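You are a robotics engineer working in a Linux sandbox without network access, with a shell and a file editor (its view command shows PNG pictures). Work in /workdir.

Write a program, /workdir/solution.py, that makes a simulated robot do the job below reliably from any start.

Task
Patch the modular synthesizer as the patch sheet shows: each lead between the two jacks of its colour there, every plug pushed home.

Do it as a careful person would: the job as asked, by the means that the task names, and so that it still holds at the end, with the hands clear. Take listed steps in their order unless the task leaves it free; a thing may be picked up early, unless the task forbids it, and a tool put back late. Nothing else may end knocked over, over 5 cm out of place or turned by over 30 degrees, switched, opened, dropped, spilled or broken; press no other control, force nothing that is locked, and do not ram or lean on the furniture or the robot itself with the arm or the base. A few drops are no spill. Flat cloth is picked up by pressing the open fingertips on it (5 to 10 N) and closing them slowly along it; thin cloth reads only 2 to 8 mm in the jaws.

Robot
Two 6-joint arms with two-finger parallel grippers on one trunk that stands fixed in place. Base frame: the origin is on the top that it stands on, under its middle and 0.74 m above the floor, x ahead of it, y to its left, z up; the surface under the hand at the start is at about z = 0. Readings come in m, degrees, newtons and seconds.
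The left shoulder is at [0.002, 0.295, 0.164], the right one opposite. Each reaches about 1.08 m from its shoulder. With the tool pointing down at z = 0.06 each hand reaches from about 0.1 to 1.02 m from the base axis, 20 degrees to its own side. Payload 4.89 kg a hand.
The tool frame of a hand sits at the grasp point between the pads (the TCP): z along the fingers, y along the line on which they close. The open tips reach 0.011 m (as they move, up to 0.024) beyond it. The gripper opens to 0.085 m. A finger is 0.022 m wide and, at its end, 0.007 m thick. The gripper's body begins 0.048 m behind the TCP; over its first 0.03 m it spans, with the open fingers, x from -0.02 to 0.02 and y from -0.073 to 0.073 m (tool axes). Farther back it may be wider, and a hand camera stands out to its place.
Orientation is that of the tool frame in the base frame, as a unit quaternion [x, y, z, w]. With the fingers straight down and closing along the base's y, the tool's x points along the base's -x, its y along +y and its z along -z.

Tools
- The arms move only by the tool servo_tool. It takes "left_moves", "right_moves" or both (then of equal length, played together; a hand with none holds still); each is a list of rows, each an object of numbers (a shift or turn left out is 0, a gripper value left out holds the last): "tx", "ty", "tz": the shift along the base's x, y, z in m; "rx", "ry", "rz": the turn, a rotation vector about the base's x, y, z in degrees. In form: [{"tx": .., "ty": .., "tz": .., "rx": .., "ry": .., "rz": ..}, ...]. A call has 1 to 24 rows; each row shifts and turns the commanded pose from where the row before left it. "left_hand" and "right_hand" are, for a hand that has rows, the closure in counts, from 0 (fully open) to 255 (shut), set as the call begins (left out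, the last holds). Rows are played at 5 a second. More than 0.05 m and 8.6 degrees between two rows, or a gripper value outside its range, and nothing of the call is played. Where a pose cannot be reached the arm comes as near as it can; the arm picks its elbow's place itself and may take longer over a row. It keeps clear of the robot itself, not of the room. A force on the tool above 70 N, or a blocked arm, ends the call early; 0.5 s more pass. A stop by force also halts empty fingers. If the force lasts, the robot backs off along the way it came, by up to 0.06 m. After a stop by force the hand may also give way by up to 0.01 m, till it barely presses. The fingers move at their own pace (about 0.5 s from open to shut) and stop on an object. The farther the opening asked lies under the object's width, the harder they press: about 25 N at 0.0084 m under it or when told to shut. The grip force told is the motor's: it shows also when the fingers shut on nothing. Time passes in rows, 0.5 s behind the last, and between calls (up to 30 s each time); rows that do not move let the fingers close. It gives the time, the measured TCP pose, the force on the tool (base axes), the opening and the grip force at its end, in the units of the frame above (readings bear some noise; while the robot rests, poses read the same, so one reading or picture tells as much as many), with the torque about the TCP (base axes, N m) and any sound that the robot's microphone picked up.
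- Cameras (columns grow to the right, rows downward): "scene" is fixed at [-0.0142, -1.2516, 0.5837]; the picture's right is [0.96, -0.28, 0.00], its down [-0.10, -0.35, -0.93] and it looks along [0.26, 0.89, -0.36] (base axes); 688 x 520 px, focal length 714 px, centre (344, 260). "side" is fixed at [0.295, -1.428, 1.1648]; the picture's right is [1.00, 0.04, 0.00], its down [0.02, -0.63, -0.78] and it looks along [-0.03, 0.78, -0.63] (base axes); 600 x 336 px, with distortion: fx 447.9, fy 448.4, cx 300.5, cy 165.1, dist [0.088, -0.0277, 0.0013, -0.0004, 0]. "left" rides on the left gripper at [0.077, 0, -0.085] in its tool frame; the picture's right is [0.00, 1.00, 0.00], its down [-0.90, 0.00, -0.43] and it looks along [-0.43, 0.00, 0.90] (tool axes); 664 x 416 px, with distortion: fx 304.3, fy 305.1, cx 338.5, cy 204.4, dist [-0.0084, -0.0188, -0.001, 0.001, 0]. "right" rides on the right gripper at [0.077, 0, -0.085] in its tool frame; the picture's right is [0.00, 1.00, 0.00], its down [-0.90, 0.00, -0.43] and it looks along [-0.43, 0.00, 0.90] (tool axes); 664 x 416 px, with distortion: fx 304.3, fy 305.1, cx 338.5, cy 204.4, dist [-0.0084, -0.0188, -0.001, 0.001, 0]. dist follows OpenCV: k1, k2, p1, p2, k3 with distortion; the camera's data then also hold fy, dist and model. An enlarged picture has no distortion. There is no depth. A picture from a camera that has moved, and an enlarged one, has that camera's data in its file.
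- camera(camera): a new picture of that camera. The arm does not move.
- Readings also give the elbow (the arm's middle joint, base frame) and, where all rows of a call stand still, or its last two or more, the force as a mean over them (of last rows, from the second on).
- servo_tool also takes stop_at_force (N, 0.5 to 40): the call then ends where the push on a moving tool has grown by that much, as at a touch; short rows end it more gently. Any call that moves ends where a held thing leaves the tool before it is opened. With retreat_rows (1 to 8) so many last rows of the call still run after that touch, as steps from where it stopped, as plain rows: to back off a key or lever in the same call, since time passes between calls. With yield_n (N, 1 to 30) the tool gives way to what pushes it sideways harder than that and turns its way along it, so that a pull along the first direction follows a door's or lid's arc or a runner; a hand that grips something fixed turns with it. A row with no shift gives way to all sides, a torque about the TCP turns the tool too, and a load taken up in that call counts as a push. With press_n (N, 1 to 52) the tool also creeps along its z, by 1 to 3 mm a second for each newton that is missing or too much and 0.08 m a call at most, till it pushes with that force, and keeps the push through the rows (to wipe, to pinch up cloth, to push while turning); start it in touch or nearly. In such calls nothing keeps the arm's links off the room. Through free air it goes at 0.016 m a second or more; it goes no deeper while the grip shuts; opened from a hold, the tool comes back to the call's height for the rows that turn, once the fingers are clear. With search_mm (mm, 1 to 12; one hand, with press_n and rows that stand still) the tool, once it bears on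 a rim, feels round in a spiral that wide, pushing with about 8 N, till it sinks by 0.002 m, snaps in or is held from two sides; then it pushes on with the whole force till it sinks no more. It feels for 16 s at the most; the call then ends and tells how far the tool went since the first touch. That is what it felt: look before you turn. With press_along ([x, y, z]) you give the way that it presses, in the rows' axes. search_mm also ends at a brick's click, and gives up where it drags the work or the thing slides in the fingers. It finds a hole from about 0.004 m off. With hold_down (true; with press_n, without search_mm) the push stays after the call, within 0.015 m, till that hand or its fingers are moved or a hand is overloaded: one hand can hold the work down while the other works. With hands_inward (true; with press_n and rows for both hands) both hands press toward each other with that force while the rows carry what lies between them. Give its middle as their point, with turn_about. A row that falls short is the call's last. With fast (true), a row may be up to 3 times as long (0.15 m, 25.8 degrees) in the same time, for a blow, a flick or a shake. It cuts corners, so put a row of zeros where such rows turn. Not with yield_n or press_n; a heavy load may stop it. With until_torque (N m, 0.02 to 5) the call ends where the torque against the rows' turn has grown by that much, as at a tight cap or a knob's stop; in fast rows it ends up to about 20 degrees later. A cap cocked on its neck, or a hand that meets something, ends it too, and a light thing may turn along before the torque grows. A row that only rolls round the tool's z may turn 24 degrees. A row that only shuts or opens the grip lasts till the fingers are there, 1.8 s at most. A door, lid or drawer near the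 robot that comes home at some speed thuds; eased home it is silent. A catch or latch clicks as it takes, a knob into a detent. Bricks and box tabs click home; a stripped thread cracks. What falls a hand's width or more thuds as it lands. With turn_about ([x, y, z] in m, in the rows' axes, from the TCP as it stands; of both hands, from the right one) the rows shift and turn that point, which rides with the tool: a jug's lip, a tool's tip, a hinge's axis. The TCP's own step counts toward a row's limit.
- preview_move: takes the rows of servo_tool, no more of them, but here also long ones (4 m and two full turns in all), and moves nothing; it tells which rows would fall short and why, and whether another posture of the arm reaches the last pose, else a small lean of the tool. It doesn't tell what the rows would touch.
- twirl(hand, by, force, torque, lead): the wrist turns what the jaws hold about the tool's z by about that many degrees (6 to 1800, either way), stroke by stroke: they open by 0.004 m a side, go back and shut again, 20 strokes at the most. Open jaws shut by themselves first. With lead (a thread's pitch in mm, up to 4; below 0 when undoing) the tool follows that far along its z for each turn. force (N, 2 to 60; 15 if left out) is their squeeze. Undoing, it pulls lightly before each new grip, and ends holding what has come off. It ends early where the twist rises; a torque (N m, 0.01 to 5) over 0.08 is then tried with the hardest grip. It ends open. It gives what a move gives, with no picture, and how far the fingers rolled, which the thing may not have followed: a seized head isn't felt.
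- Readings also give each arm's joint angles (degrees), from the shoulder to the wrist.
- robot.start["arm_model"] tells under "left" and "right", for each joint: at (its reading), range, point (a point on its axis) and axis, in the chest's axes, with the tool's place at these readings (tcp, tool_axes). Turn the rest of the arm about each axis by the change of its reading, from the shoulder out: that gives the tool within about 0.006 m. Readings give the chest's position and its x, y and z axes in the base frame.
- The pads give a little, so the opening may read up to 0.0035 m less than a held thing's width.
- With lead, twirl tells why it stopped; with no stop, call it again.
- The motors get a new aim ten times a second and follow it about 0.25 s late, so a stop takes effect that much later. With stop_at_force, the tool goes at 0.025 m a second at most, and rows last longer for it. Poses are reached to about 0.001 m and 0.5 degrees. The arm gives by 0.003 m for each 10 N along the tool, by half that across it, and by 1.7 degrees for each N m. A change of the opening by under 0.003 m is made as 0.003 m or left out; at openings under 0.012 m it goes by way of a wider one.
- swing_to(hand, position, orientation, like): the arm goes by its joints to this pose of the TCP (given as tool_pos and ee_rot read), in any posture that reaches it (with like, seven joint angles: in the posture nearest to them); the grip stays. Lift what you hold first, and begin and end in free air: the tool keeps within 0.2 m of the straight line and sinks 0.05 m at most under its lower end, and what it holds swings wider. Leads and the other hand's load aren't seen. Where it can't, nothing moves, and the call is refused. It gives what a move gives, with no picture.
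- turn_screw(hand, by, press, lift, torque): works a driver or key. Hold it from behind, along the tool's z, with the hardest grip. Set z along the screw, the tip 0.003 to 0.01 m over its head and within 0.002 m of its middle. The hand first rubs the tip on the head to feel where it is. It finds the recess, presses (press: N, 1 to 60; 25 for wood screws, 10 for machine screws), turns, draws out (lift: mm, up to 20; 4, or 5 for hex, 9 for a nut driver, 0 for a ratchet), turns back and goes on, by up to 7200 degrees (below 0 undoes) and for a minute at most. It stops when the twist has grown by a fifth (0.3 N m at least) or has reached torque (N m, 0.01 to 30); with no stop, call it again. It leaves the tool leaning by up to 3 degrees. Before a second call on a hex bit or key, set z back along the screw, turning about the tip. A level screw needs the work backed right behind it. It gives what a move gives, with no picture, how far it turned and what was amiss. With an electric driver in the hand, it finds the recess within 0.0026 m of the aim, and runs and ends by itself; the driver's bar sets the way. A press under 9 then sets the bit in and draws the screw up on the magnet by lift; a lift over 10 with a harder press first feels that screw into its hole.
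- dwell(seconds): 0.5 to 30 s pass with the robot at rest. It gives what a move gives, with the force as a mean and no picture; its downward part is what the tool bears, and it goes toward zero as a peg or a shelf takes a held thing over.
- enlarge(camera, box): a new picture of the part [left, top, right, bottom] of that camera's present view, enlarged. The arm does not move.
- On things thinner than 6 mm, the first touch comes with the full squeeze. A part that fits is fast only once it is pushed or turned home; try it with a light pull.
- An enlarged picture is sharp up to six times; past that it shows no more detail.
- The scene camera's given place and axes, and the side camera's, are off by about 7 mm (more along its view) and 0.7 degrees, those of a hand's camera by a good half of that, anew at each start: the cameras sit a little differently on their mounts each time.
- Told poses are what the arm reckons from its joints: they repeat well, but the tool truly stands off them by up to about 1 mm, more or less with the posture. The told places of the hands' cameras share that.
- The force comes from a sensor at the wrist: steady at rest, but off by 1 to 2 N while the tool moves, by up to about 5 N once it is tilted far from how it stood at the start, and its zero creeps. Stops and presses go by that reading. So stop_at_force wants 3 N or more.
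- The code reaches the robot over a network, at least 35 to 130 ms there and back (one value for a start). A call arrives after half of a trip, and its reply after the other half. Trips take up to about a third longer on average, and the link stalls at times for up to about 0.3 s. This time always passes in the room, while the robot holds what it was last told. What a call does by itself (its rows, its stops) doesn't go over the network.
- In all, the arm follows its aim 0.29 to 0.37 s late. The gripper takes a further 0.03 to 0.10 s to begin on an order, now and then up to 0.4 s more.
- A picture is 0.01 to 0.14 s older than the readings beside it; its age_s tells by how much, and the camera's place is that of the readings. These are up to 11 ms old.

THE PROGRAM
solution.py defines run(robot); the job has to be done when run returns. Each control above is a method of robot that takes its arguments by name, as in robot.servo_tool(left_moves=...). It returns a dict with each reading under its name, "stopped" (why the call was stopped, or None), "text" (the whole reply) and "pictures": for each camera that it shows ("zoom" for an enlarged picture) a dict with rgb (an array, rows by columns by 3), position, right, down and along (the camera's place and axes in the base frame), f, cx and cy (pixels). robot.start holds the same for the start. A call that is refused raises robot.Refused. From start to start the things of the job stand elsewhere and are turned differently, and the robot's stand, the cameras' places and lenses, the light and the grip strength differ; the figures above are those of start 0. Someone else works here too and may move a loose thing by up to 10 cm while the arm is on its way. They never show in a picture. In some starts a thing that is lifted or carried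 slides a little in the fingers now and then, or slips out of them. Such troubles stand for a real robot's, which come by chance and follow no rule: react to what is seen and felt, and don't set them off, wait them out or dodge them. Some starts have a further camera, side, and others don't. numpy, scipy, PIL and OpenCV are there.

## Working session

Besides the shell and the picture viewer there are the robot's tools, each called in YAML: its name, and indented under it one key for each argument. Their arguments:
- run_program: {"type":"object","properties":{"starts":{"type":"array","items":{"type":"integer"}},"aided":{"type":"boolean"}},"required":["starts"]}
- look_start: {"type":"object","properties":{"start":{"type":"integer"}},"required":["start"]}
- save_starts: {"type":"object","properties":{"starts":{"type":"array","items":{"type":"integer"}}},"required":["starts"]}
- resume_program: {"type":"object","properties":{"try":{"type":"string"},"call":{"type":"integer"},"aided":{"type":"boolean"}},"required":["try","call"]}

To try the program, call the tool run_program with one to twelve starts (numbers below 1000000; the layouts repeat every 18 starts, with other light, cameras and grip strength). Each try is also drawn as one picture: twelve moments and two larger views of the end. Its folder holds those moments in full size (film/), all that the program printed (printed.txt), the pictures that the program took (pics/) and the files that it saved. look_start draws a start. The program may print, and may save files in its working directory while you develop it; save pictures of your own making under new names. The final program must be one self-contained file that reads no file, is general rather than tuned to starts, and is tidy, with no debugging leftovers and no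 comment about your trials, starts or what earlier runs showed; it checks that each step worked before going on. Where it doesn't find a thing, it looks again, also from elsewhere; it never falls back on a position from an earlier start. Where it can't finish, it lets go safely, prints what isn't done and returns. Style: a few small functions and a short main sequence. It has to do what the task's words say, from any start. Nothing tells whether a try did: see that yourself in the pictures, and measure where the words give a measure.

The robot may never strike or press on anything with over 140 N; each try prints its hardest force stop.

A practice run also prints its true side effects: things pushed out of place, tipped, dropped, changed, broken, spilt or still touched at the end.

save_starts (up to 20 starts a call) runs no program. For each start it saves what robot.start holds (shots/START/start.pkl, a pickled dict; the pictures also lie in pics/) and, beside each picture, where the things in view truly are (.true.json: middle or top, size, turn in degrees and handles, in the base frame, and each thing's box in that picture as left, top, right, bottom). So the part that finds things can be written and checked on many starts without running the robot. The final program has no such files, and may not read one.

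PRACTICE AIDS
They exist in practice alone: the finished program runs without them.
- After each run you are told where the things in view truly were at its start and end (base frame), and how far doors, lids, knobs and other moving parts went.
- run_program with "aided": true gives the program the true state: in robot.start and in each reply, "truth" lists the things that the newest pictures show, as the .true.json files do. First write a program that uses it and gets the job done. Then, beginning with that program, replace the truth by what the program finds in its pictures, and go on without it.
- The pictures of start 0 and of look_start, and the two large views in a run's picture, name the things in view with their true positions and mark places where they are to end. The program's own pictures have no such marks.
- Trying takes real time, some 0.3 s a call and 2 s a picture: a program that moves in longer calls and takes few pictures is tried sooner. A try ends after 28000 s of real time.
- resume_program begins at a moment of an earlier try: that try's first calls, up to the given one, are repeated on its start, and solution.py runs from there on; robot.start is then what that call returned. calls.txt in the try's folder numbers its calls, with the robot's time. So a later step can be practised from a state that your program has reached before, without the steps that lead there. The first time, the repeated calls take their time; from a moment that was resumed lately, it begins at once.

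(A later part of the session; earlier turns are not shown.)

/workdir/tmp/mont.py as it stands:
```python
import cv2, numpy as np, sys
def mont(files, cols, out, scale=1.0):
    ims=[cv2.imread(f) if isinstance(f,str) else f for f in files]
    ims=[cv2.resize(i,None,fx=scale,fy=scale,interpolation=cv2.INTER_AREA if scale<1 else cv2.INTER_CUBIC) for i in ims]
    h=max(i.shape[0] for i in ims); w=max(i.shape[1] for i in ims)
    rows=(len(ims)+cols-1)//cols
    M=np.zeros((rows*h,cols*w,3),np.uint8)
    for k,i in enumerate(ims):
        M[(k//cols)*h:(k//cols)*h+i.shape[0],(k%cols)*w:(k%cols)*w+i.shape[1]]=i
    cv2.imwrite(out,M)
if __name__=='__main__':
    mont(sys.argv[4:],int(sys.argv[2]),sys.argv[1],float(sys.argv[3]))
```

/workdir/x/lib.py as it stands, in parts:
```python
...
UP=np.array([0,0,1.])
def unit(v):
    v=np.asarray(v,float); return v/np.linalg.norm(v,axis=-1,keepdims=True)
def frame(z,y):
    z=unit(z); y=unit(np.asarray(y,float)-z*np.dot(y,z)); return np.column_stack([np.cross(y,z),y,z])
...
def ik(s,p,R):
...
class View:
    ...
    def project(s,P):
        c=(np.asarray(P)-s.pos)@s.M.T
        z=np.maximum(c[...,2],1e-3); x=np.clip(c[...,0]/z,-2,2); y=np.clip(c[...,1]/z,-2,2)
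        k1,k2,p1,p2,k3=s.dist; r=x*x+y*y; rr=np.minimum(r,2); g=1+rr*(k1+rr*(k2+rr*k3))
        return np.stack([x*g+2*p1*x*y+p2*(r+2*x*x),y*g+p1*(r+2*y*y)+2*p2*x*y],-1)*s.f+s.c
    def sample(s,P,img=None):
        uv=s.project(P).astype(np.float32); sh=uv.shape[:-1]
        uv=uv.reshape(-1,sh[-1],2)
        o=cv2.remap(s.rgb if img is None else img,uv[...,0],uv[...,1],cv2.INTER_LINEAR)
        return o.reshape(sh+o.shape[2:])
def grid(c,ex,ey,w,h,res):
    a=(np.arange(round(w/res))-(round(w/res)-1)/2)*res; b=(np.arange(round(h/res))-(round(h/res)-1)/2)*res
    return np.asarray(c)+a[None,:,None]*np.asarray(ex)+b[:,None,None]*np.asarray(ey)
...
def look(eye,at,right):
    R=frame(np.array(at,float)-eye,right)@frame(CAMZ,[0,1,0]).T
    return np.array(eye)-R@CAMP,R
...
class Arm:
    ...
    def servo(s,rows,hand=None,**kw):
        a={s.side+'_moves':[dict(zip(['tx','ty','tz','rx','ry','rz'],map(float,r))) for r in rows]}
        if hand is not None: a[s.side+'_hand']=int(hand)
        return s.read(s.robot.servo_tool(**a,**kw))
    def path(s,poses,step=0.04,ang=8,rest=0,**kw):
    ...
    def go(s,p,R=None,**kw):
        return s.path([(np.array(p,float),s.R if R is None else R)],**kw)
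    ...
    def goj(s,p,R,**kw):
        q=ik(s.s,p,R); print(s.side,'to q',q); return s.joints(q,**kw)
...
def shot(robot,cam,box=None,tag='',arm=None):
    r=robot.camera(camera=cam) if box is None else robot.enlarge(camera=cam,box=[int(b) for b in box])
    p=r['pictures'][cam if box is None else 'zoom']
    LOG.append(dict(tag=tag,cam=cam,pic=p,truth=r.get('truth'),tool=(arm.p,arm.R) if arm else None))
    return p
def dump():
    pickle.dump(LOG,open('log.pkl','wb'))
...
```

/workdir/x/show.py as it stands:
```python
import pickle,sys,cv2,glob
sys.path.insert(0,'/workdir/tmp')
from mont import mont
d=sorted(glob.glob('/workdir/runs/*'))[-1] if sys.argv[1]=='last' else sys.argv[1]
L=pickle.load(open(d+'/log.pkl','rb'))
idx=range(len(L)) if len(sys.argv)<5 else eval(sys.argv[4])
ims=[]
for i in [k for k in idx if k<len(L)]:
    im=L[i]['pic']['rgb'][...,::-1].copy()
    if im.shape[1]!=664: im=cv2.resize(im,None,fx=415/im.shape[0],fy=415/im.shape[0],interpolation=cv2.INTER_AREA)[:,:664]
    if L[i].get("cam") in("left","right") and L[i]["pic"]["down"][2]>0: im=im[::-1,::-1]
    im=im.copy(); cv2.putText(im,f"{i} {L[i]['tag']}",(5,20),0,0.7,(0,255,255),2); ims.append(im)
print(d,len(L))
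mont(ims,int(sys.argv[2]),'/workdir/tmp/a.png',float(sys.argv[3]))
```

resume_program:
  try: "runs/004_start0"
  call: 24

```text
start 0: the program ran to its end; ended at 109 s after 55 calls; force stops 0; side effects: mod orange b is still touched; picture: runs/005_start0/film.png
truly, at the start (base frame, m): red patch lead middle [0.156, 0.16, 0.003]; yellow patch lead middle [0.265, -0.345, 0.003]; yellow plug middle [0.207, -0.272, 0.006], turned -169.0 degrees; yellow plug middle [0.241, -0.25, 0.006], turned 42.0 degrees; blue patch lead middle [0.482, -0.374, 0.003]; blue plug middle [0.496, -0.278, 0.006], turned 60.0 degrees; blue plug middle [0.534, -0.292, 0.006], turned 131.0 degrees; green patch lead middle [0.373, -0.461, 0.003]; green plug middle [0.31, -0.387, 0.006], turned 169.0 degrees; green plug middle [0.345, -0.368, 0.006], turned -172.0 degrees; orange patch lead middle [0.398, 0.259, 0.003]; orange plug middle [0.382, 0.164, 0.006], turned -1.0 degrees; purple patch lead middle [0.381, -0.389, 0.007]; purple plug middle [0.353, -0.296, 0.006], turned 175.0 degrees; purple plug middle [0.393, -0.295, 0.006], turned 23.0 degrees; patch sheet middle [0.594, 0.02, 0.133], turned -84.0 degrees
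truly, at the end (base frame, m): red patch lead middle [0.156, 0.16, 0.003]; yellow patch lead middle [0.265, -0.345, 0.003]; yellow plug middle [0.207, -0.272, 0.006], turned -169.0 degrees; yellow plug middle [0.241, -0.25, 0.006], turned 42.0 degrees; blue patch lead middle [0.482, -0.374, 0.003]; blue plug middle [0.496, -0.278, 0.006], turned 60.0 degrees; blue plug middle [0.534, -0.292, 0.006], turned 131.0 degrees; green patch lead middle [0.373, -0.461, 0.003]; green plug middle [0.31, -0.387, 0.006], turned 169.0 degrees; green plug middle [0.345, -0.368, 0.006], turned -172.0 degrees; orange patch lead middle [0.393, -0.141, 0.091]; orange plug middle [0.368, -0.032, 0.054], turned 34.0 degrees; orange plug middle [0.324, -0.146, 0.09], turned 165.0 degrees; purple patch lead middle [0.381, -0.389, 0.007]; purple plug middle [0.353, -0.296, 0.006], turned 175.0 degrees; purple plug middle [0.393, -0.295, 0.006], turned 23.0 degrees
-0.35, -0.07] []
16 [ 0.3249 -0.1452  0.0572] [ 1.9  3.1 18.1] [-0.08, -0.36, -0.07] []
17 [ 0.3255 -0.1452  0.0563] [ 1.1  2.  18. ] [-0.07, -0.35, -0.04] []
18 [ 0.3253 -0.1453  0.0561] [ 2.3  1.8 17.7] [-0.07, -0.34, -0.05] []
19 [ 0.325  -0.1456  0.0551] [ 1.5  2.4 18.1] [-0.08, -0.36, -0.07] []
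20 [ 0.3254 -0.1455  0.0537] [ 2.5  2.5 17.5] [-0.11, -0.36, -0.08] []
21 [ 0.3253 -0.1454  0.0528] [ 2.6  2.9 18.1] [-0.11, -0.27, -0.1] []
22 [ 0.3252 -0.1456  0.0519] [ 2.6  2.4 18.2] [-0.07, -0.26, -0.06] []
23 [ 0.3255 -0.1454  0.0509] [ 1.3  2.9 17.8] [-0.08, -0.33, -0.06] []
24 [ 0.3255 -0.1456  0.0501] [ 2.7  2.4 18.3] [-0.06, -0.28, -0.03] []
25 [ 0.3251 -0.1453  0.049 ] [ 2.6  2.8 18.4] [-0.11, -0.27, -0.08] []
0 [ 0.3251 -0.1453  0.049 ] [ 3.4  2.1 15.6] [-0.11, -0.22, -0.1] []
1 [ 0.3251 -0.1452  0.049 ] [ 3.1  1.9 13.4] [-0.12, -0.22, -0.1] []
2 [ 0.3251 -0.1452  0.049 ] [ 3.8  1.2 11.1] [-0.1, -0.16, -0.09] []
3 [ 0.3251 -0.1452  0.049 ] [3.5 1.  9.1] [-0.1, -0.16, -0.09] []
4 [ 0.325  -0.1452  0.049 ] [4.1 0.3 6.7] [-0.06, -0.12, -0.06] []
5 [ 0.325  -0.1452  0.049 ] [3.5 0.4 7.1] [-0.08, -0.13, -0.07] []
6 [ 0.3251 -0.1452  0.049 ] [4.2 0.1 5.1] [-0.09, -0.05, -0.09] []
7 [ 0.325  -0.1451  0.049 ] [ 4.2 -0.3  3.2] [-0.08, -0.03, -0.08] []
8 [ 0.3242 -0.145   0.0492] [1.4 1.  0.8] [-0.05, 0.08, -0.09] []
9 [ 0.324  -0.145   0.0501] [0.8 1.  0.2] [-0.03, 0.09, -0.08] []
10 [ 0.3242 -0.145   0.0511] [ 1.2  0.9 -0.1] [-0.04, 0.1, -0.08] []
11 [ 0.3243 -0.145   0.0521] [ 1.2  0.7 -0.6] [-0.02, 0.04, -0.06] []
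12 [ 0.3241 -0.1448  0.0538] [1.2 1.  0. ] [-0.05, 0.1, -0.11] []
13 [ 0.3241 -0.1448  0.0546] [ 1.3  1.1 -0.1] [-0.04, 0.1, -0.1] []
14 [ 0.3243 -0.1449  0.0554] [1.4 0.8 0. ] [-0.02, 0.14, -0.09] []
15 [ 0.324  -0.1449  0.0565] [ 1.1  1.1 -0.9] [-0.07, 0.0, -0.12] []
16 [ 0.3241 -0.145   0.0572] [ 0.8  1.  -0.4] [-0.04, 0.02, -0.1] []
17 [ 0.3241 -0.145   0.0583] [ 0.7  0.9 -0.4] [-0.04, 0.02, -0.09] []
18 [ 0.3242 -0.145   0.0594] [ 1.1  0.9 -0.4] [-0.03, 0.06, -0.1] []
19 [ 0.3243 -0.145   0.0602] [ 1.1  0.9 -0.5] [-0.04, 0.04, -0.1] []
20 [ 0.3241 -0.1451  0.0614] [ 0.7  1.2 -0.6] [-0.08, -0.01, -0.12] []
21 [ 0.3241 -0.145   0.0621] [ 0.7  1.3 -0.2] [-0.07, 0.03, -0.13] []
22 [ 0.3241 -0.1452  0.0634] [ 0.6  1.2 -0.2] [-0.06, 0.04, -0.12] []
23 [ 0.3241 -0.1453  0.064 ] [ 0.4  1.2 -0.2] [-0.07, 0.0, -0.12] []
24 [ 0.3242 -0.1452  0.0652] [0.9 1.2 0.3] [-0.06, 0.1, -0.12] []
25 [ 0.3242 -0.1452  0.0659] [1.1 1.3 0. ] [-0.07, 0.1, -0.14] []
```

```bash
cd /workdir; head -17 runs/005_start0/printed.txt;  python3 x/show.py last 2 0.7
```

```text
0 [ 0.3241 -0.1452  0.0651] [0.6 1.7 0.3] [-0.1, 0.07, -0.14] []
1 [ 0.3241 -0.1452  0.0641] [0.7 1.5 0. ] [-0.1, 0.06, -0.13] []
2 [ 0.3241 -0.1452  0.0631] [0.9 1.6 0.5] [-0.1, 0.13, -0.13] []
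3 [ 0.324  -0.1453  0.0622] [1.1 1.5 0.9] [-0.11, 0.06, -0.14] []
4 [ 0.324  -0.1453  0.0623] [1.1 1.7 2.7] [-0.11, 0.0, -0.14] []
5 [ 0.324  -0.1453  0.0623] [0.7 2.4 5.4] [-0.12, 0.0, -0.15] []
6 [ 0.3239 -0.1453  0.0622] [0.6 3.  7.1] [-0.16, -0.06, -0.19] []
7 [ 0.324  -0.1452  0.0623] [0.5 2.6 9.1] [-0.09, -0.07, -0.12] []
8 [ 0.324  -0.1453  0.0623] [0.6 2.9 9.2] [-0.13, -0.07, -0.15] []
9 [ 0.324  -0.1453  0.0623] [ 0.2  2.9 11.1] [-0.09, -0.13, -0.12] []
10 [ 0.3241 -0.1453  0.0622] [ 0.4  3.7 13.2] [-0.13, -0.15, -0.15] []
11 [ 0.3242 -0.1453  0.0622] [ 0.7  3.9 15.4] [-0.11, -0.15, -0.14] []
12 [ 0.3246 -0.1454  0.0621] [ 0.8  3.6 16.8] [-0.1, -0.29, -0.1] []
13 [ 0.3254 -0.1456  0.0615] [ 1.7  3.4 18.2] [-0.09, -0.31, -0.1] []
14 [ 0.3251 -0.1453  0.0595] [ 2.2  3.2 17.8] [-0.09, -0.35, -0.08] []
15 [ 0.3255 -0.1452  0.0584] [ 2.5  1.9 17.5] [-0.09, -0.35, -0.07] []
16 [ 0.3249 -0.1452  0.0572] [ 1.9  3.1 18.1] [-0.08, -0.36, -0.07] []
/workdir/runs/005_start0 2
```

View /workdir/tmp/a.png

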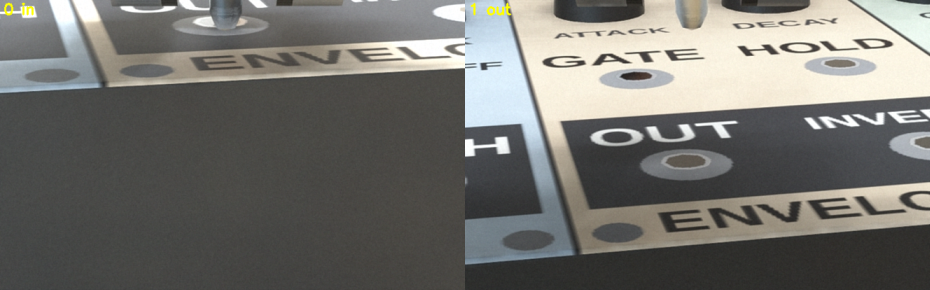

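```bash
cd /workdir; cat > x/e2.py <<'E'
def run(robot):
    L=Arm(robot,'left')
    face=np.array([0.0049,0.0007,0.0331])
    f=lambda: L.p+L.R@face
    box=(270,215,405,300)
    shot(robot,'left',box,'start',L)
    say=lambda i: print(i,f(),L.F,[l for l in L.last['text'].split('\n') if not l.startswith(('left','right','time','chest'))])
    for i in range(14):
        L.servo([[0,0,-0.001,0,0,0]]+[np.zeros(6)]*2); say(i)
        if i in (7,10): shot(robot,'left',box,'in%d'%i,L)
    shot(robot,'left',box,'in',L)
    for i in range(13):
        L.servo([[0,0,0.002,0,0,0]]+[np.zeros(6)]*2); say(i)
    shot(robot,'left',box,'out',L)
    dump()
E
cat x/lib.py x/e2.py > solution.py
```

```text
(no output)
```

resume_program:
  try: "runs/004_start0"
  call: 27

```text
start 0: the program ran to its end; ended at 79 s after 32 calls; force stops 0; side effects: mod orange b is still touched; picture: runs/006_start0/film.png
truly, at the start (base frame, m): red patch lead middle [0.156, 0.16, 0.003]; yellow patch lead middle [0.265, -0.345, 0.003]; yellow plug middle [0.207, -0.272, 0.006], turned -169.0 degrees; yellow plug middle [0.241, -0.25, 0.006], turned 42.0 degrees; blue patch lead middle [0.482, -0.374, 0.003]; blue plug middle [0.496, -0.278, 0.006], turned 60.0 degrees; blue plug middle [0.534, -0.292, 0.006], turned 131.0 degrees; green patch lead middle [0.373, -0.461, 0.003]; green plug middle [0.31, -0.387, 0.006], turned 169.0 degrees; green plug middle [0.345, -0.368, 0.006], turned -172.0 degrees; orange patch lead middle [0.398, 0.259, 0.003]; orange plug middle [0.382, 0.164, 0.006], turned -1.0 degrees; purple patch lead middle [0.381, -0.389, 0.007]; purple plug middle [0.353, -0.296, 0.006], turned 175.0 degrees; purple plug middle [0.393, -0.295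, 0.006], turned 23.0 degrees; patch sheet middle [0.594, 0.02, 0.133], turned -84.0 degrees
truly, at the end (base frame, m): yellow patch lead middle [0.265, -0.345, 0.003]; yellow plug middle [0.207, -0.272, 0.006], turned -169.0 degrees; yellow plug middle [0.241, -0.25, 0.006], turned 42.0 degrees; blue patch lead middle [0.482, -0.374, 0.003]; blue plug middle [0.496, -0.278, 0.006], turned 60.0 degrees; blue plug middle [0.534, -0.292, 0.006], turned 131.0 degrees; green patch lead middle [0.373, -0.461, 0.003]; green plug middle [0.31, -0.387, 0.006], turned 169.0 degrees; green plug middle [0.345, -0.368, 0.006], turned -172.0 degrees; orange patch lead middle [0.394, -0.14, 0.085]; orange plug middle [0.368, -0.032, 0.054], turned 36.0 degrees; orange plug middle [0.326, -0.146, 0.077], turned 165.0 degrees; purple patch lead middle [0.381, -0.389, 0.007]; purple plug middle [0.353, -0.296, 0.006], turned 175.0 degrees; purple plug middle [0.393, -0.295, 0.006], turned 23.0 degrees; patch sheet middle [0.594, 0.02, 0.133], turned -84.0 degrees
0 [ 0.327  -0.1447  0.0524] [0.5 1.6 2.8] []
1 [ 0.327  -0.1447  0.0525] [0.3 2.1 5.5] []
2 [ 0.327  -0.1447  0.0524] [0.7 2.7 8.1] []
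3 [ 0.327  -0.1447  0.0525] [ 1.1  3.  10.6] []
4 [ 0.327  -0.1446  0.0524] [ 1.2  3.  13. ] []
5 [ 0.3269 -0.1447  0.0523] [ 1.   3.7 15.4] []
6 [ 0.3264 -0.145   0.048 ] [1.  2.4 8.8] ['heard: snap']
7 [ 0.3264 -0.1449  0.048 ] [ 1.2  3.  10.4] []
8 [ 0.3264 -0.145   0.0479] [ 1.6  3.2 12.6] []
9 [ 0.3264 -0.1452  0.048 ] [ 1.2  3.7 14.4] []
10 [ 0.3264 -0.1452  0.048 ] [ 1.4  3.6 15.2] []
11 [ 0.3266 -0.1452  0.0478] [ 1.7  4.2 16.9] []
12 [ 0.327  -0.145   0.0478] [ 2.   4.4 17.9] []
13 [ 0.3271 -0.1452  0.0464] [ 1.3  4.3 19.4] []
0 [ 0.3271 -0.1451  0.0463] [ 1.3  1.3 14.4] []
1 [ 0.3271 -0.145   0.0463] [ 1.3  3.  10.4] []
2 [ 0.3271 -0.145   0.0463] [1.5 1.9 5.9] []
3 [ 0.327  -0.145   0.0463] [1.4 0.8 0.8] []
4 [ 0.3271 -0.1449  0.0464] [ 0.5  1.  -2.7] []
5 [ 0.3271 -0.1449  0.048 ] [ 1.8  0.5 -8. ] []
6 [ 0.327  -0.1449  0.0502] [-0.4  1.4 -8.1] []
7 [ 0.3273 -0.1449  0.0543] [ 3.8  0.4 -0.6] []
8 [ 0.3272 -0.145   0.0555] [ 0.9  0.9 -3.3] []
9 [ 0.3267 -0.1449  0.0584] [3.3 1.1 0.8] ['heard: pop']
10 [ 0.327  -0.1451  0.0603] [ 0.4  1.5 -0.6] []
11 [ 0.3271 -0.1449  0.0621] [ 0.6  1.7 -0.2] []
12 [ 0.3269 -0.145   0.0644] [ 1.   0.8 -0.2] []
```

```bash
cd /workdir; head -5 runs/006_start0/printed.txt;  python3 x/show.py last 3 0.7
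```

```text
0 [ 0.327  -0.1447  0.0524] [0.5 1.6 2.8] []
1 [ 0.327  -0.1447  0.0525] [0.3 2.1 5.5] []
2 [ 0.327  -0.1447  0.0524] [0.7 2.7 8.1] []
3 [ 0.327  -0.1447  0.0525] [ 1.1  3.  10.6] []
4 [ 0.327  -0.1446  0.0524] [ 1.2  3.  13. ] []
/workdir/runs/006_start0 5
```

View /workdir/tmp/a.png

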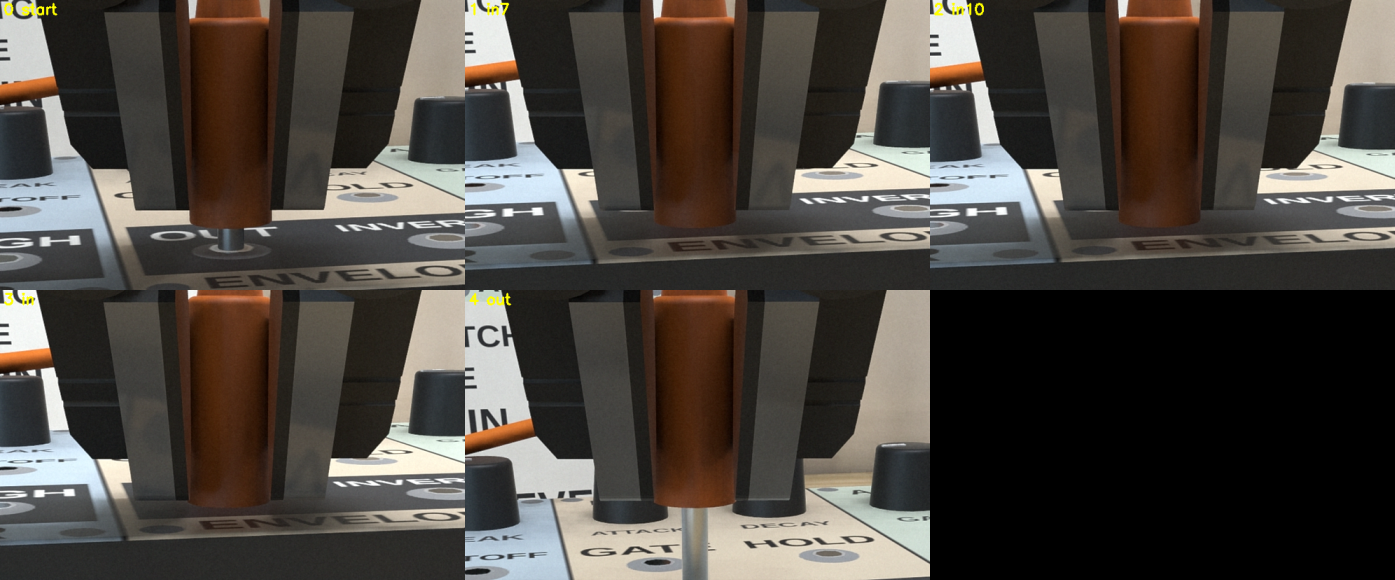

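```bash
cd /workdir
cat > x/e3.py <<'E'
def run(robot):
    L=Arm(robot,'left'); Rr=Arm(robot,'right')
    face=np.array([0.0049,0.0007,0.0331])
    f0=L.p+L.R@face
    box=(250,190,425,300)
    say=lambda i: L.say(str(i))
    L.servo([np.zeros(6)]*3,hand=200); say('open')
    tgt=f0+UP*0.0275-L.R@[0.011,0.0007,0.0238]
    L.go(L.p+UP*(tgt[2]-L.p[2]),step=0.01)
    L.go(tgt,rest=2); say('up'); shot(robot,'left',box,'up',L)
    L.servo([np.zeros(6)]*3,hand=255); say('shut'); shot(robot,'left',box,'shut',L)
    L.servo([np.zeros(6)]*10,press_n=26,press_along=[0,0,-1]); say('press'); shot(robot,'left',box,'pressed',L)
    L.servo([np.zeros(6)]*3,hand=200); say('open')
    L.go(L.p-L.R[:,2]*0.08,step=0.01,rest=3); L.say('back'); shot(robot,'left',(250,150,425,260),'back',L)
    L.go([0.3,0.0,0.3]); L.goj(np.array([0.36,0.1,0.33]),frame([0,0,-1],[0,1,0]),hand=220,rest=3)
    Rr.go(Rr.p+[0,0,0.15]); Rr.goj(*look(np.array([0.36,-0.25,0.42]),[0.36,0.1,0.42],[-1,0,0]),rest=3)
    shot(robot,'right',(190,70,490,320),'side',L)
    L.goj(L.p,frame([0,0,-1],[1,0,0]),rest=3); shot(robot,'right',(190,70,490,320),'front11',L)
    L.go(L.p,hand=180,rest=3); shot(robot,'right',(190,70,490,320),'front25',L)
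    L.goj(*look(np.array([0.45,0.3,0.55]),[0.45,0.3,0],[0,1,0]),hand=255,rest=3); shot(robot,'left')
    Rr.goj(*look(np.array([0.45,-0.45,0.55]),[0.45,-0.45,0],[0,1,0]),hand=255,rest=3); shot(robot,'right')
    Rr.goj(*look(np.array([0.35,-0.35,0.35]),[0.,0,0.25],[1,1,0]),rest=3); shot(robot,'right')
    L.goj(*look(np.array([0.3,0.1,0.5]),[0.15,0,0],[0,1,0]),rest=3); shot(robot,'left')
    dump()
E
cat x/lib.py x/e3.py > solution.py; python3 - <<'E'
import sys; sys.path.insert(0,'/workdir/x')
from lib import *
print(ik(-1,*look(np.array([0.36,-0.25,0.42]),[0.36,0.1,0.42],[-1,0,0])),ik(1,np.array([0.36,0.1,0.33]),frame([0,0,-1],[1,0,0])),ik(-1,*look(np.array([0.35,-0.35,0.35]),[0.,0,0.25],[-1,-1,0])),ik(-1,*look(np.array([0.35,-0.35,0.35]),[0.,0,0.25],[1,1,0])),ik(1,*look(np.array([0.3,0.1,0.5]),[0.15,0,0],[0,1,0])))
E
sed -i 's/\[0.,0,0.25\],\[1,1,0\]/[0.,0,0.25],[-1,-1,0]/' solution.py
```

```text
[ -14.3879  -28.075   108.6351   53.014    29.0176 -120.8145] [ 29.0597 -10.054  101.585   91.531   90.     -60.9403] [ -20.4589  -18.6495  106.2694   37.1505   70.5996 -164.6709] [-23.9966  11.2304 117.8437  24.0664  69.6534  -5.3255] [21.1939  1.8135 83.0456 47.1909 66.459  12.1713]
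```

resume_program:
  try: "runs/004_start0"
  call: 27

```text
start 0: the program ran to its end; ended at 94 s after 29 calls; force stops 0; side effects: none; picture: runs/007_start0/film.png
truly, at the start (base frame, m): red patch lead middle [0.156, 0.16, 0.003]; yellow patch lead middle [0.265, -0.345, 0.003]; yellow plug middle [0.207, -0.272, 0.006], turned -169.0 degrees; yellow plug middle [0.241, -0.25, 0.006], turned 42.0 degrees; blue patch lead middle [0.482, -0.374, 0.003]; blue plug middle [0.496, -0.278, 0.006], turned 60.0 degrees; blue plug middle [0.534, -0.292, 0.006], turned 131.0 degrees; green patch lead middle [0.373, -0.461, 0.003]; green plug middle [0.31, -0.387, 0.006], turned 169.0 degrees; green plug middle [0.345, -0.368, 0.006], turned -172.0 degrees; orange patch lead middle [0.398, 0.259, 0.003]; orange plug middle [0.382, 0.164, 0.006], turned -1.0 degrees; purple patch lead middle [0.381, -0.389, 0.007]; purple plug middle [0.353, -0.296, 0.006], turned 175.0 degrees; purple plug middle [0.393, -0.295, 0.006], turned 23.0 degrees; patch sheet middle [0.594, 0.02, 0.133], turned -84.0 degrees
truly, at the end (base frame, m): red patch lead middle [0.156, 0.16, 0.003]; red plug middle [0.139, 0.064, 0.006], turned 143.0 degrees; red plug middle [0.179, 0.066, 0.006], turned 149.0 degrees; yellow patch lead middle [0.265, -0.345, 0.003]; yellow plug middle [0.207, -0.272, 0.006], turned -169.0 degrees; yellow plug middle [0.241, -0.25, 0.006], turned 42.0 degrees; blue patch lead middle [0.482, -0.374, 0.003]; blue plug middle [0.496, -0.278, 0.006], turned 60.0 degrees; blue plug middle [0.534, -0.292, 0.006], turned 131.0 degrees; green patch lead middle [0.373, -0.461, 0.003]; green plug middle [0.31, -0.387, 0.006], turned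 169.0 degrees; green plug middle [0.345, -0.368, 0.006], turned -172.0 degrees; orange patch lead middle [0.395, -0.14, 0.078]; orange plug middle [0.367, -0.032, 0.055], turned 42.0 degrees; orange plug middle [0.326, -0.146, 0.059], turned 165.0 degrees; purple patch lead middle [0.381, -0.389, 0.007]
open left t 43.9 p [ 0.3062 -0.1419  0.0784] F [0.3 1.8 0.6] M [-0.1, 0.05, -0.15] w 0.0187 g 0.0 None | 
up left t 46.6 p [ 0.3166 -0.1437  0.1039] F [0.4 1.5 0.2] M [-0.1, 0.02, -0.13] w 0.0187 g 0.0 None | 
shut left t 48.2 p [ 0.3166 -0.1436  0.104 ] F [0.7 1.7 0.9] M [-0.07, 0.02, -0.13] w 0.0073 g 24.8 None | 
press left t 51.0 p [ 0.316  -0.1441  0.0984] F [-2.2  3.8 26.2] M [-0.09, -0.17, -0.13] w 0.0075 g 25.1 None | heard: snap
open left t 53.5 p [ 0.3158 -0.144   0.0984] F [0.5 1.9 0.3] M [-0.13, 0.05, -0.18] w 0.0185 g 0.0 None | 
SHORT left 0.011692872690252263 [ 72.7  22.2 117.1 165.5 130.8  52.5] 853
right_finger_force: 0.2
right_joint angles: [-28.9, -20.0, 0.0, 124.8, 79.3, 59.0, -129.7]
right_elbow: [-0.0639, -0.3431, 0.5632]
left joints allow a turn about the tool's z of: [220.0, -120.0]
chest position: [0.0, 0.0001, 0.1642]
chest axes: [[1.0, 0.0, 0.0], [0.0, 1.0, 0.0], [0.0, 0.0, 1.0]]
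back left t 56.4 p [ 0.2574 -0.1333  0.1399] F [0.8 1.8 0.4] M [-0.1, 0.08, -0.18] w 0.0185 g 0.0 None | 
left to q [ 29.0597 -10.054  101.585   91.531   90.      29.0597]
right to q [ -14.3879  -28.075   108.6351   53.014    29.0176 -120.8145]
left to q [ 29.0917 -10.0746 101.5432  91.4686  90.     -60.9083]
left to q [-1.5268  8.0016 64.6702 47.2065 90.6566 -1.3784]
right to q [-17.9627   5.9722  67.2424  48.8355  97.6221 -16.3139]
right to q [ -20.4589  -18.6495  106.2694   37.1505   70.5996 -164.6709]
left to q [21.1939  1.8135 83.0456 47.1909 66.459  12.1713]
```

```bash
cd /workdir; python3 - <<'E'
import sys,pickle,glob; sys.path.insert(0,'x'); sys.path.insert(0,'tmp')
from lib import *
from mont import mont
L=pickle.load(open(sorted(glob.glob('runs/*'))[-1]+'/log.pkl','rb'))
out=[]
for i,ax in ((4,0),(5,1),(6,1)):
    p,R=L[i]['tool']; v=View(L[i]['pic'])
    o=v.sample(grid(p+R[:,2]*-0.11,R[:,ax],R[:,2],0.22,0.30,0.0004))[...,::-1].copy()
    o=(255*(o/255.)**0.6).astype(np.uint8)
    for k in range(-10,11,2): cv2.line(o,(275+k*25,0),(275+k*25,750),(0,255,255) if k else (0,0,255),1) if k%2==0 else 0
    for k in range(-26,4,2): cv2.line(o,(0,650+k*25),(550,650+k*25),(0,255,255) if k else (0,0,255),1)
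    out.append(o)
cv2.imwrite('tmp/b.png',np.hstack(out))
E
python3 x/show.py last 4 0.7 "[0,1,2,3,7,8,9,10]"
```

```text
/workdir/runs/007_start0 11
```

View /workdir/tmp/a.png

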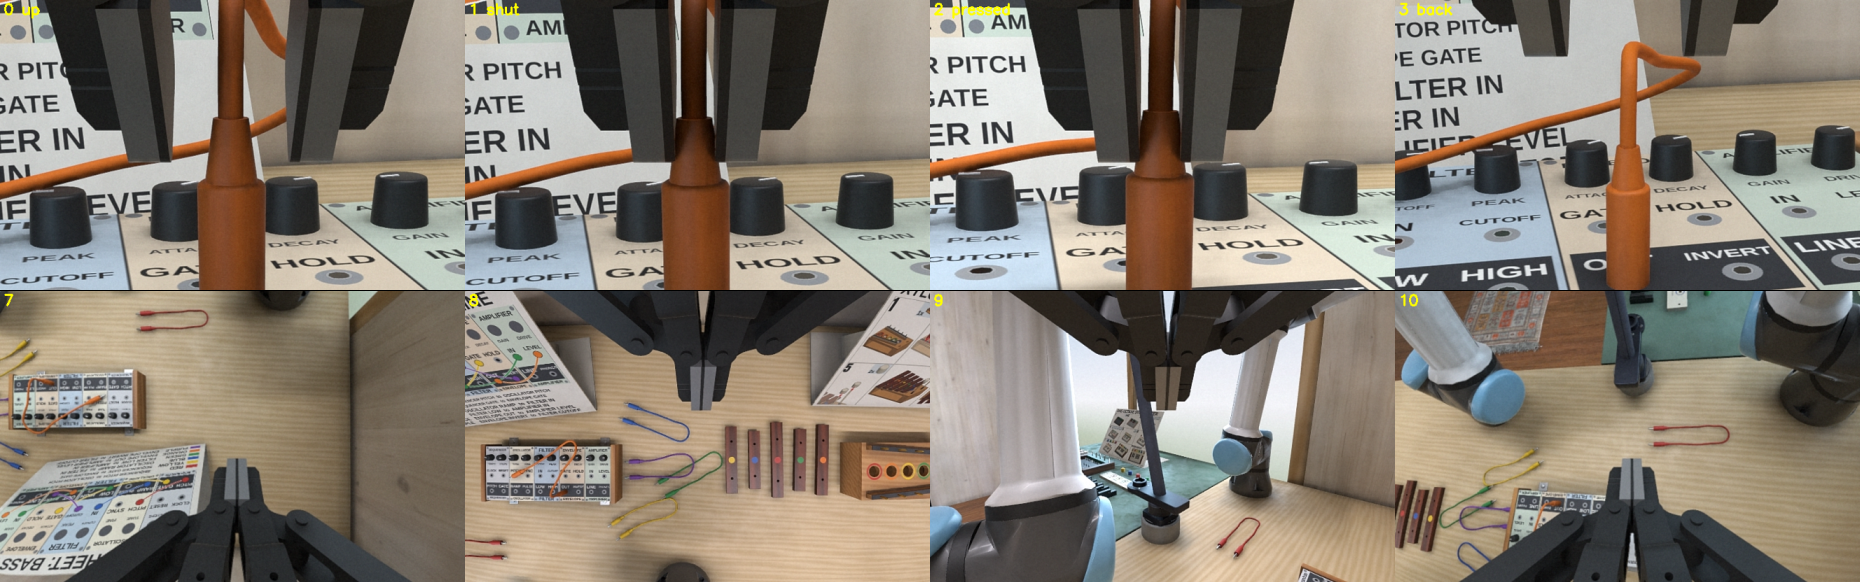

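View /workdir/tmp/b.png

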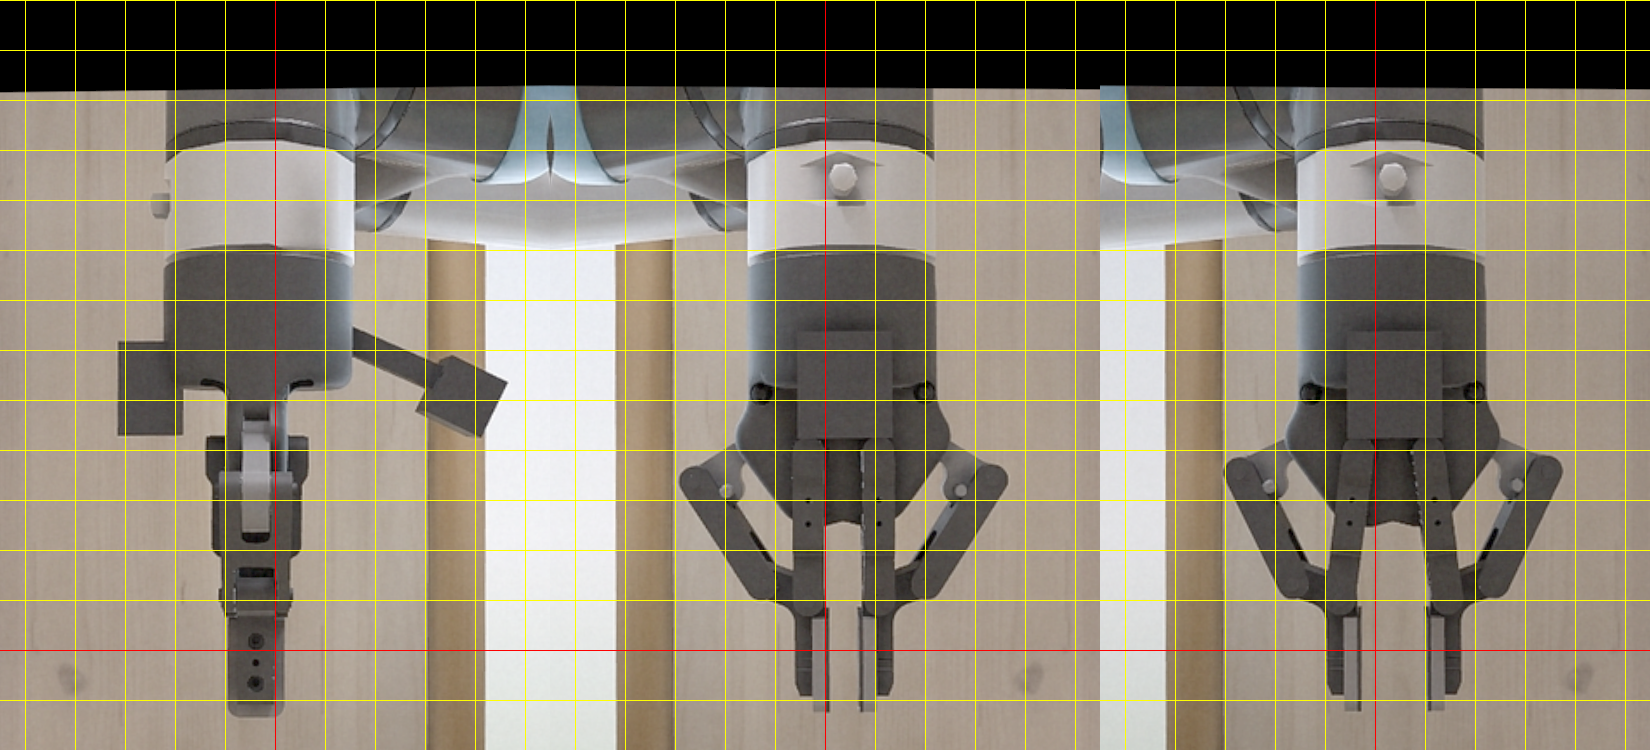

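```bash
cd /workdir
python3 - <<'E'
import sys,pickle,glob,json; sys.path.insert(0,'x'); sys.path.insert(0,'tmp')
from lib import *
pic=json.load(open('runs/002_start0/pics/010_left.json')); pic={k:(np.array(v) if isinstance(v,list) else v) for k,v in pic.items()}
pic['rgb']=cv2.imread('runs/002_start0/pics/010_left.png')[...,::-1].copy()
d=pickle.load(open('shots/0/start.pkl','rb'))
out=[]
u=np.array([0.105,-0.995,0]); v=np.array([0.995,0.105,0]); t=np.radians(27)
up=UP*np.cos(t)+v*np.sin(t); b=np.array([0.594,0.02,0])-0.0965*v
for p in (pic,d['pictures']['left']):
    o=View(p).sample(grid(b+up*0.15,u,-up,0.46,0.34,0.0006))[...,::-1].copy()
    out.append(o)
L=pickle.load(open('runs/007_start0/log.pkl','rb'))
im=L[9]['pic']['rgb'][...,::-1].copy(); V=View(L[9]['pic'])
for P,r in [((0,0,0.02),0.04),((0,0,0.09),0.055),((-0.05,0,0.25),0.02),((-0.1,0,0.4),0.02),((-0.15,0,0.55),0.02)]:
    c=V.project(np.array(P)); cv2.circle(im,tuple(c.astype(int)),int(r*304/((np.array(P)-V.pos)@V.M[2])),(0,255,255),1)
im2=d['pictures']['scene']['rgb'][...,::-1].copy(); V=View(d['pictures']['scene'])
for P,r in [((0,0,0.02),0.04),((0,0,0.09),0.055),((-0.05,0,0.25),0.02),((-0.1,0,0.4),0.02),((-0.15,0,0.55),0.02)]:
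    c=V.project(np.array(P)); cv2.circle(im2,tuple(c.astype(int)),int(r*714/((np.array(P)-V.pos)@V.M[2])),(0,255,255),1)
from mont import mont
mont(out+[im[::-1,::-1].copy(),im2],2,'tmp/a.png')
E
```

```text
(no output)
```

View /workdir/tmp/a.png

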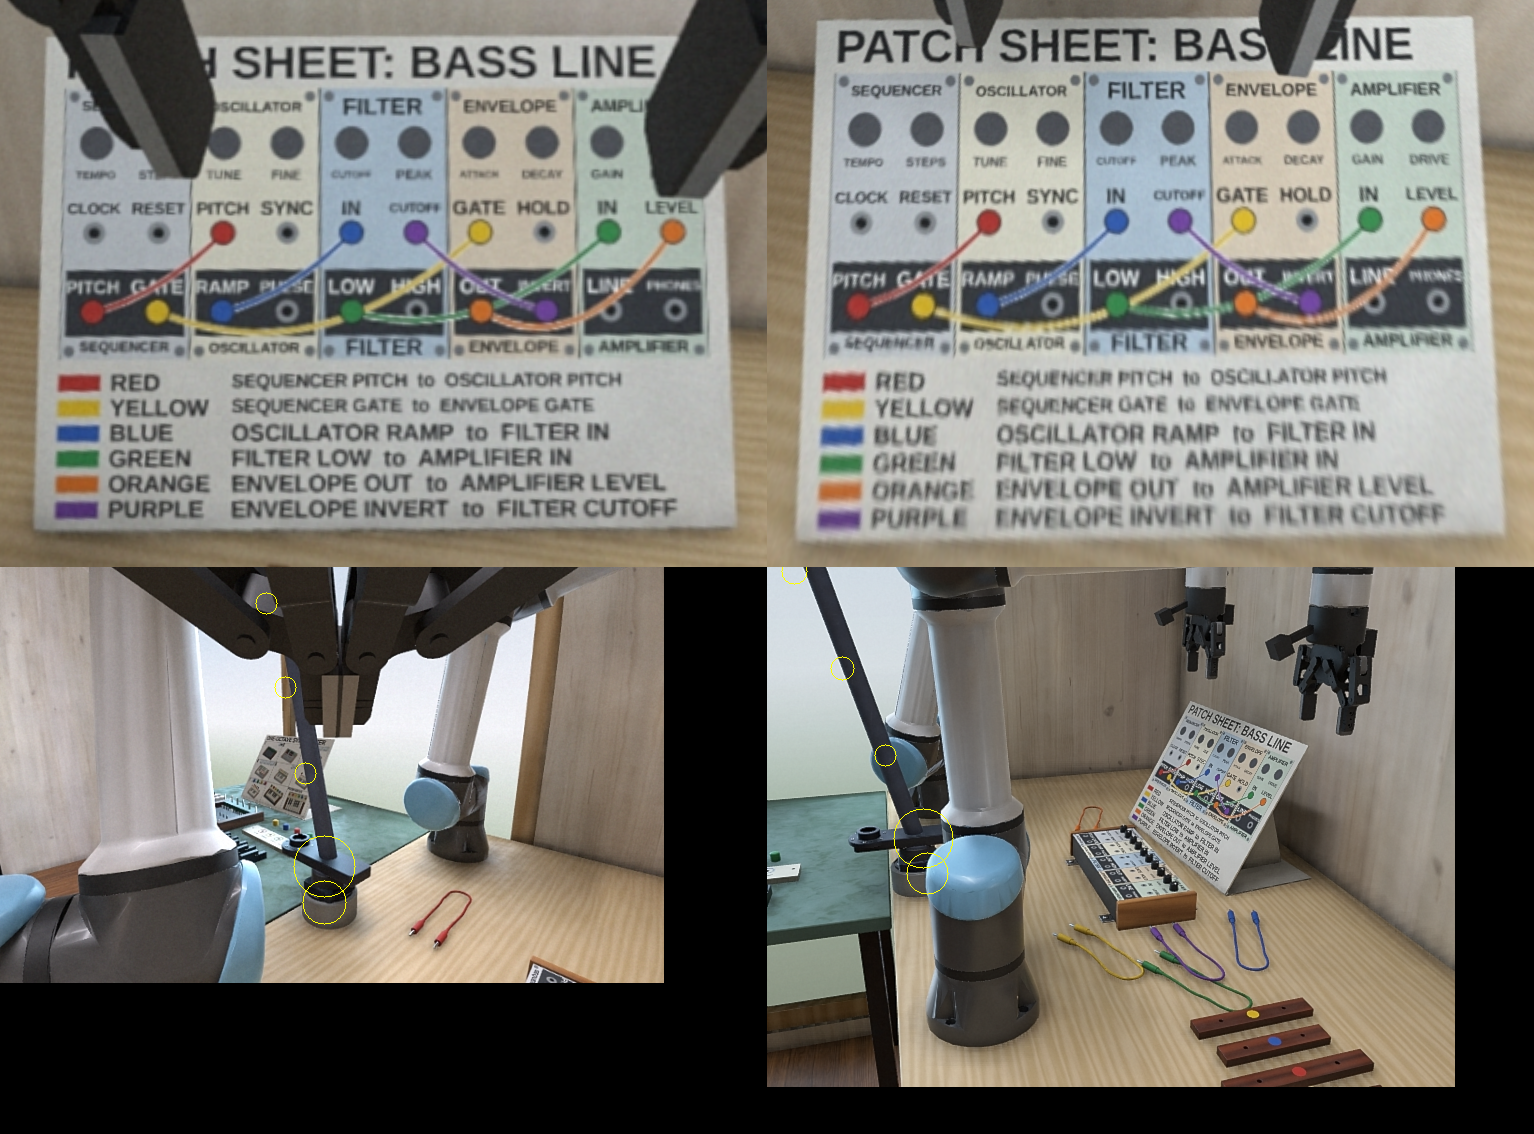

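```bash
cd /workdir; python3 - <<'E'
import sys,pickle,glob,json; sys.path.insert(0,'x'); sys.path.insert(0,'tmp')
from lib import *
pic=json.load(open('runs/002_start0/pics/010_left.json'))
d=pickle.load(open('shots/0/start.pkl','rb'))
u=np.array([0.105,-0.995,0]); v=np.array([0.995,0.105,0]); t=np.radians(27)
up=UP*np.cos(t)+v*np.sin(t); b=np.array([0.594,0.02,0])-0.0965*v
C=[np.array(pic['position']),d['pictures']['left']['position']]
def tri(a,c):
    P=[b+up*0.15+u*(x-383)*0.0006-up*(y-283)*0.0006 for x,y in (a,c)]
    A=0;B=0
    for p,o in zip(P,C):
        r=unit(p-o); M=np.eye(3)-np.outer(r,r); A=A+M; B=B+M@o
    X=np.linalg.solve(A,B)-b; return np.array([X@u,X@v,X[2]])
for n,a,c in [('TL',(47,37),(50,20)),('BL',(33,530),(30,541)),('BR',(737,527),(738,535)),('out0',(92,311),(91,306)),('out9',(675,309),(671,301)),('in0',(94,232),(94,222)),('in9',(672,231),(666,218)),('knob0',(96,143),(97,129))]:
    print(n,tri(a,c))
E
```

```text
TL [-0.2092  0.1491  0.2633]
BL [-0.208  -0.0024  0.0057]
BR [ 0.2099 -0.0008  0.0062]
out0 [-0.1766  0.0629  0.1172]
out9 [0.1774 0.0648 0.1172]
in0 [-0.1768  0.0876  0.1584]
in9 [0.1775 0.0896 0.1578]
knob0 [-0.177   0.1155  0.2057]
```

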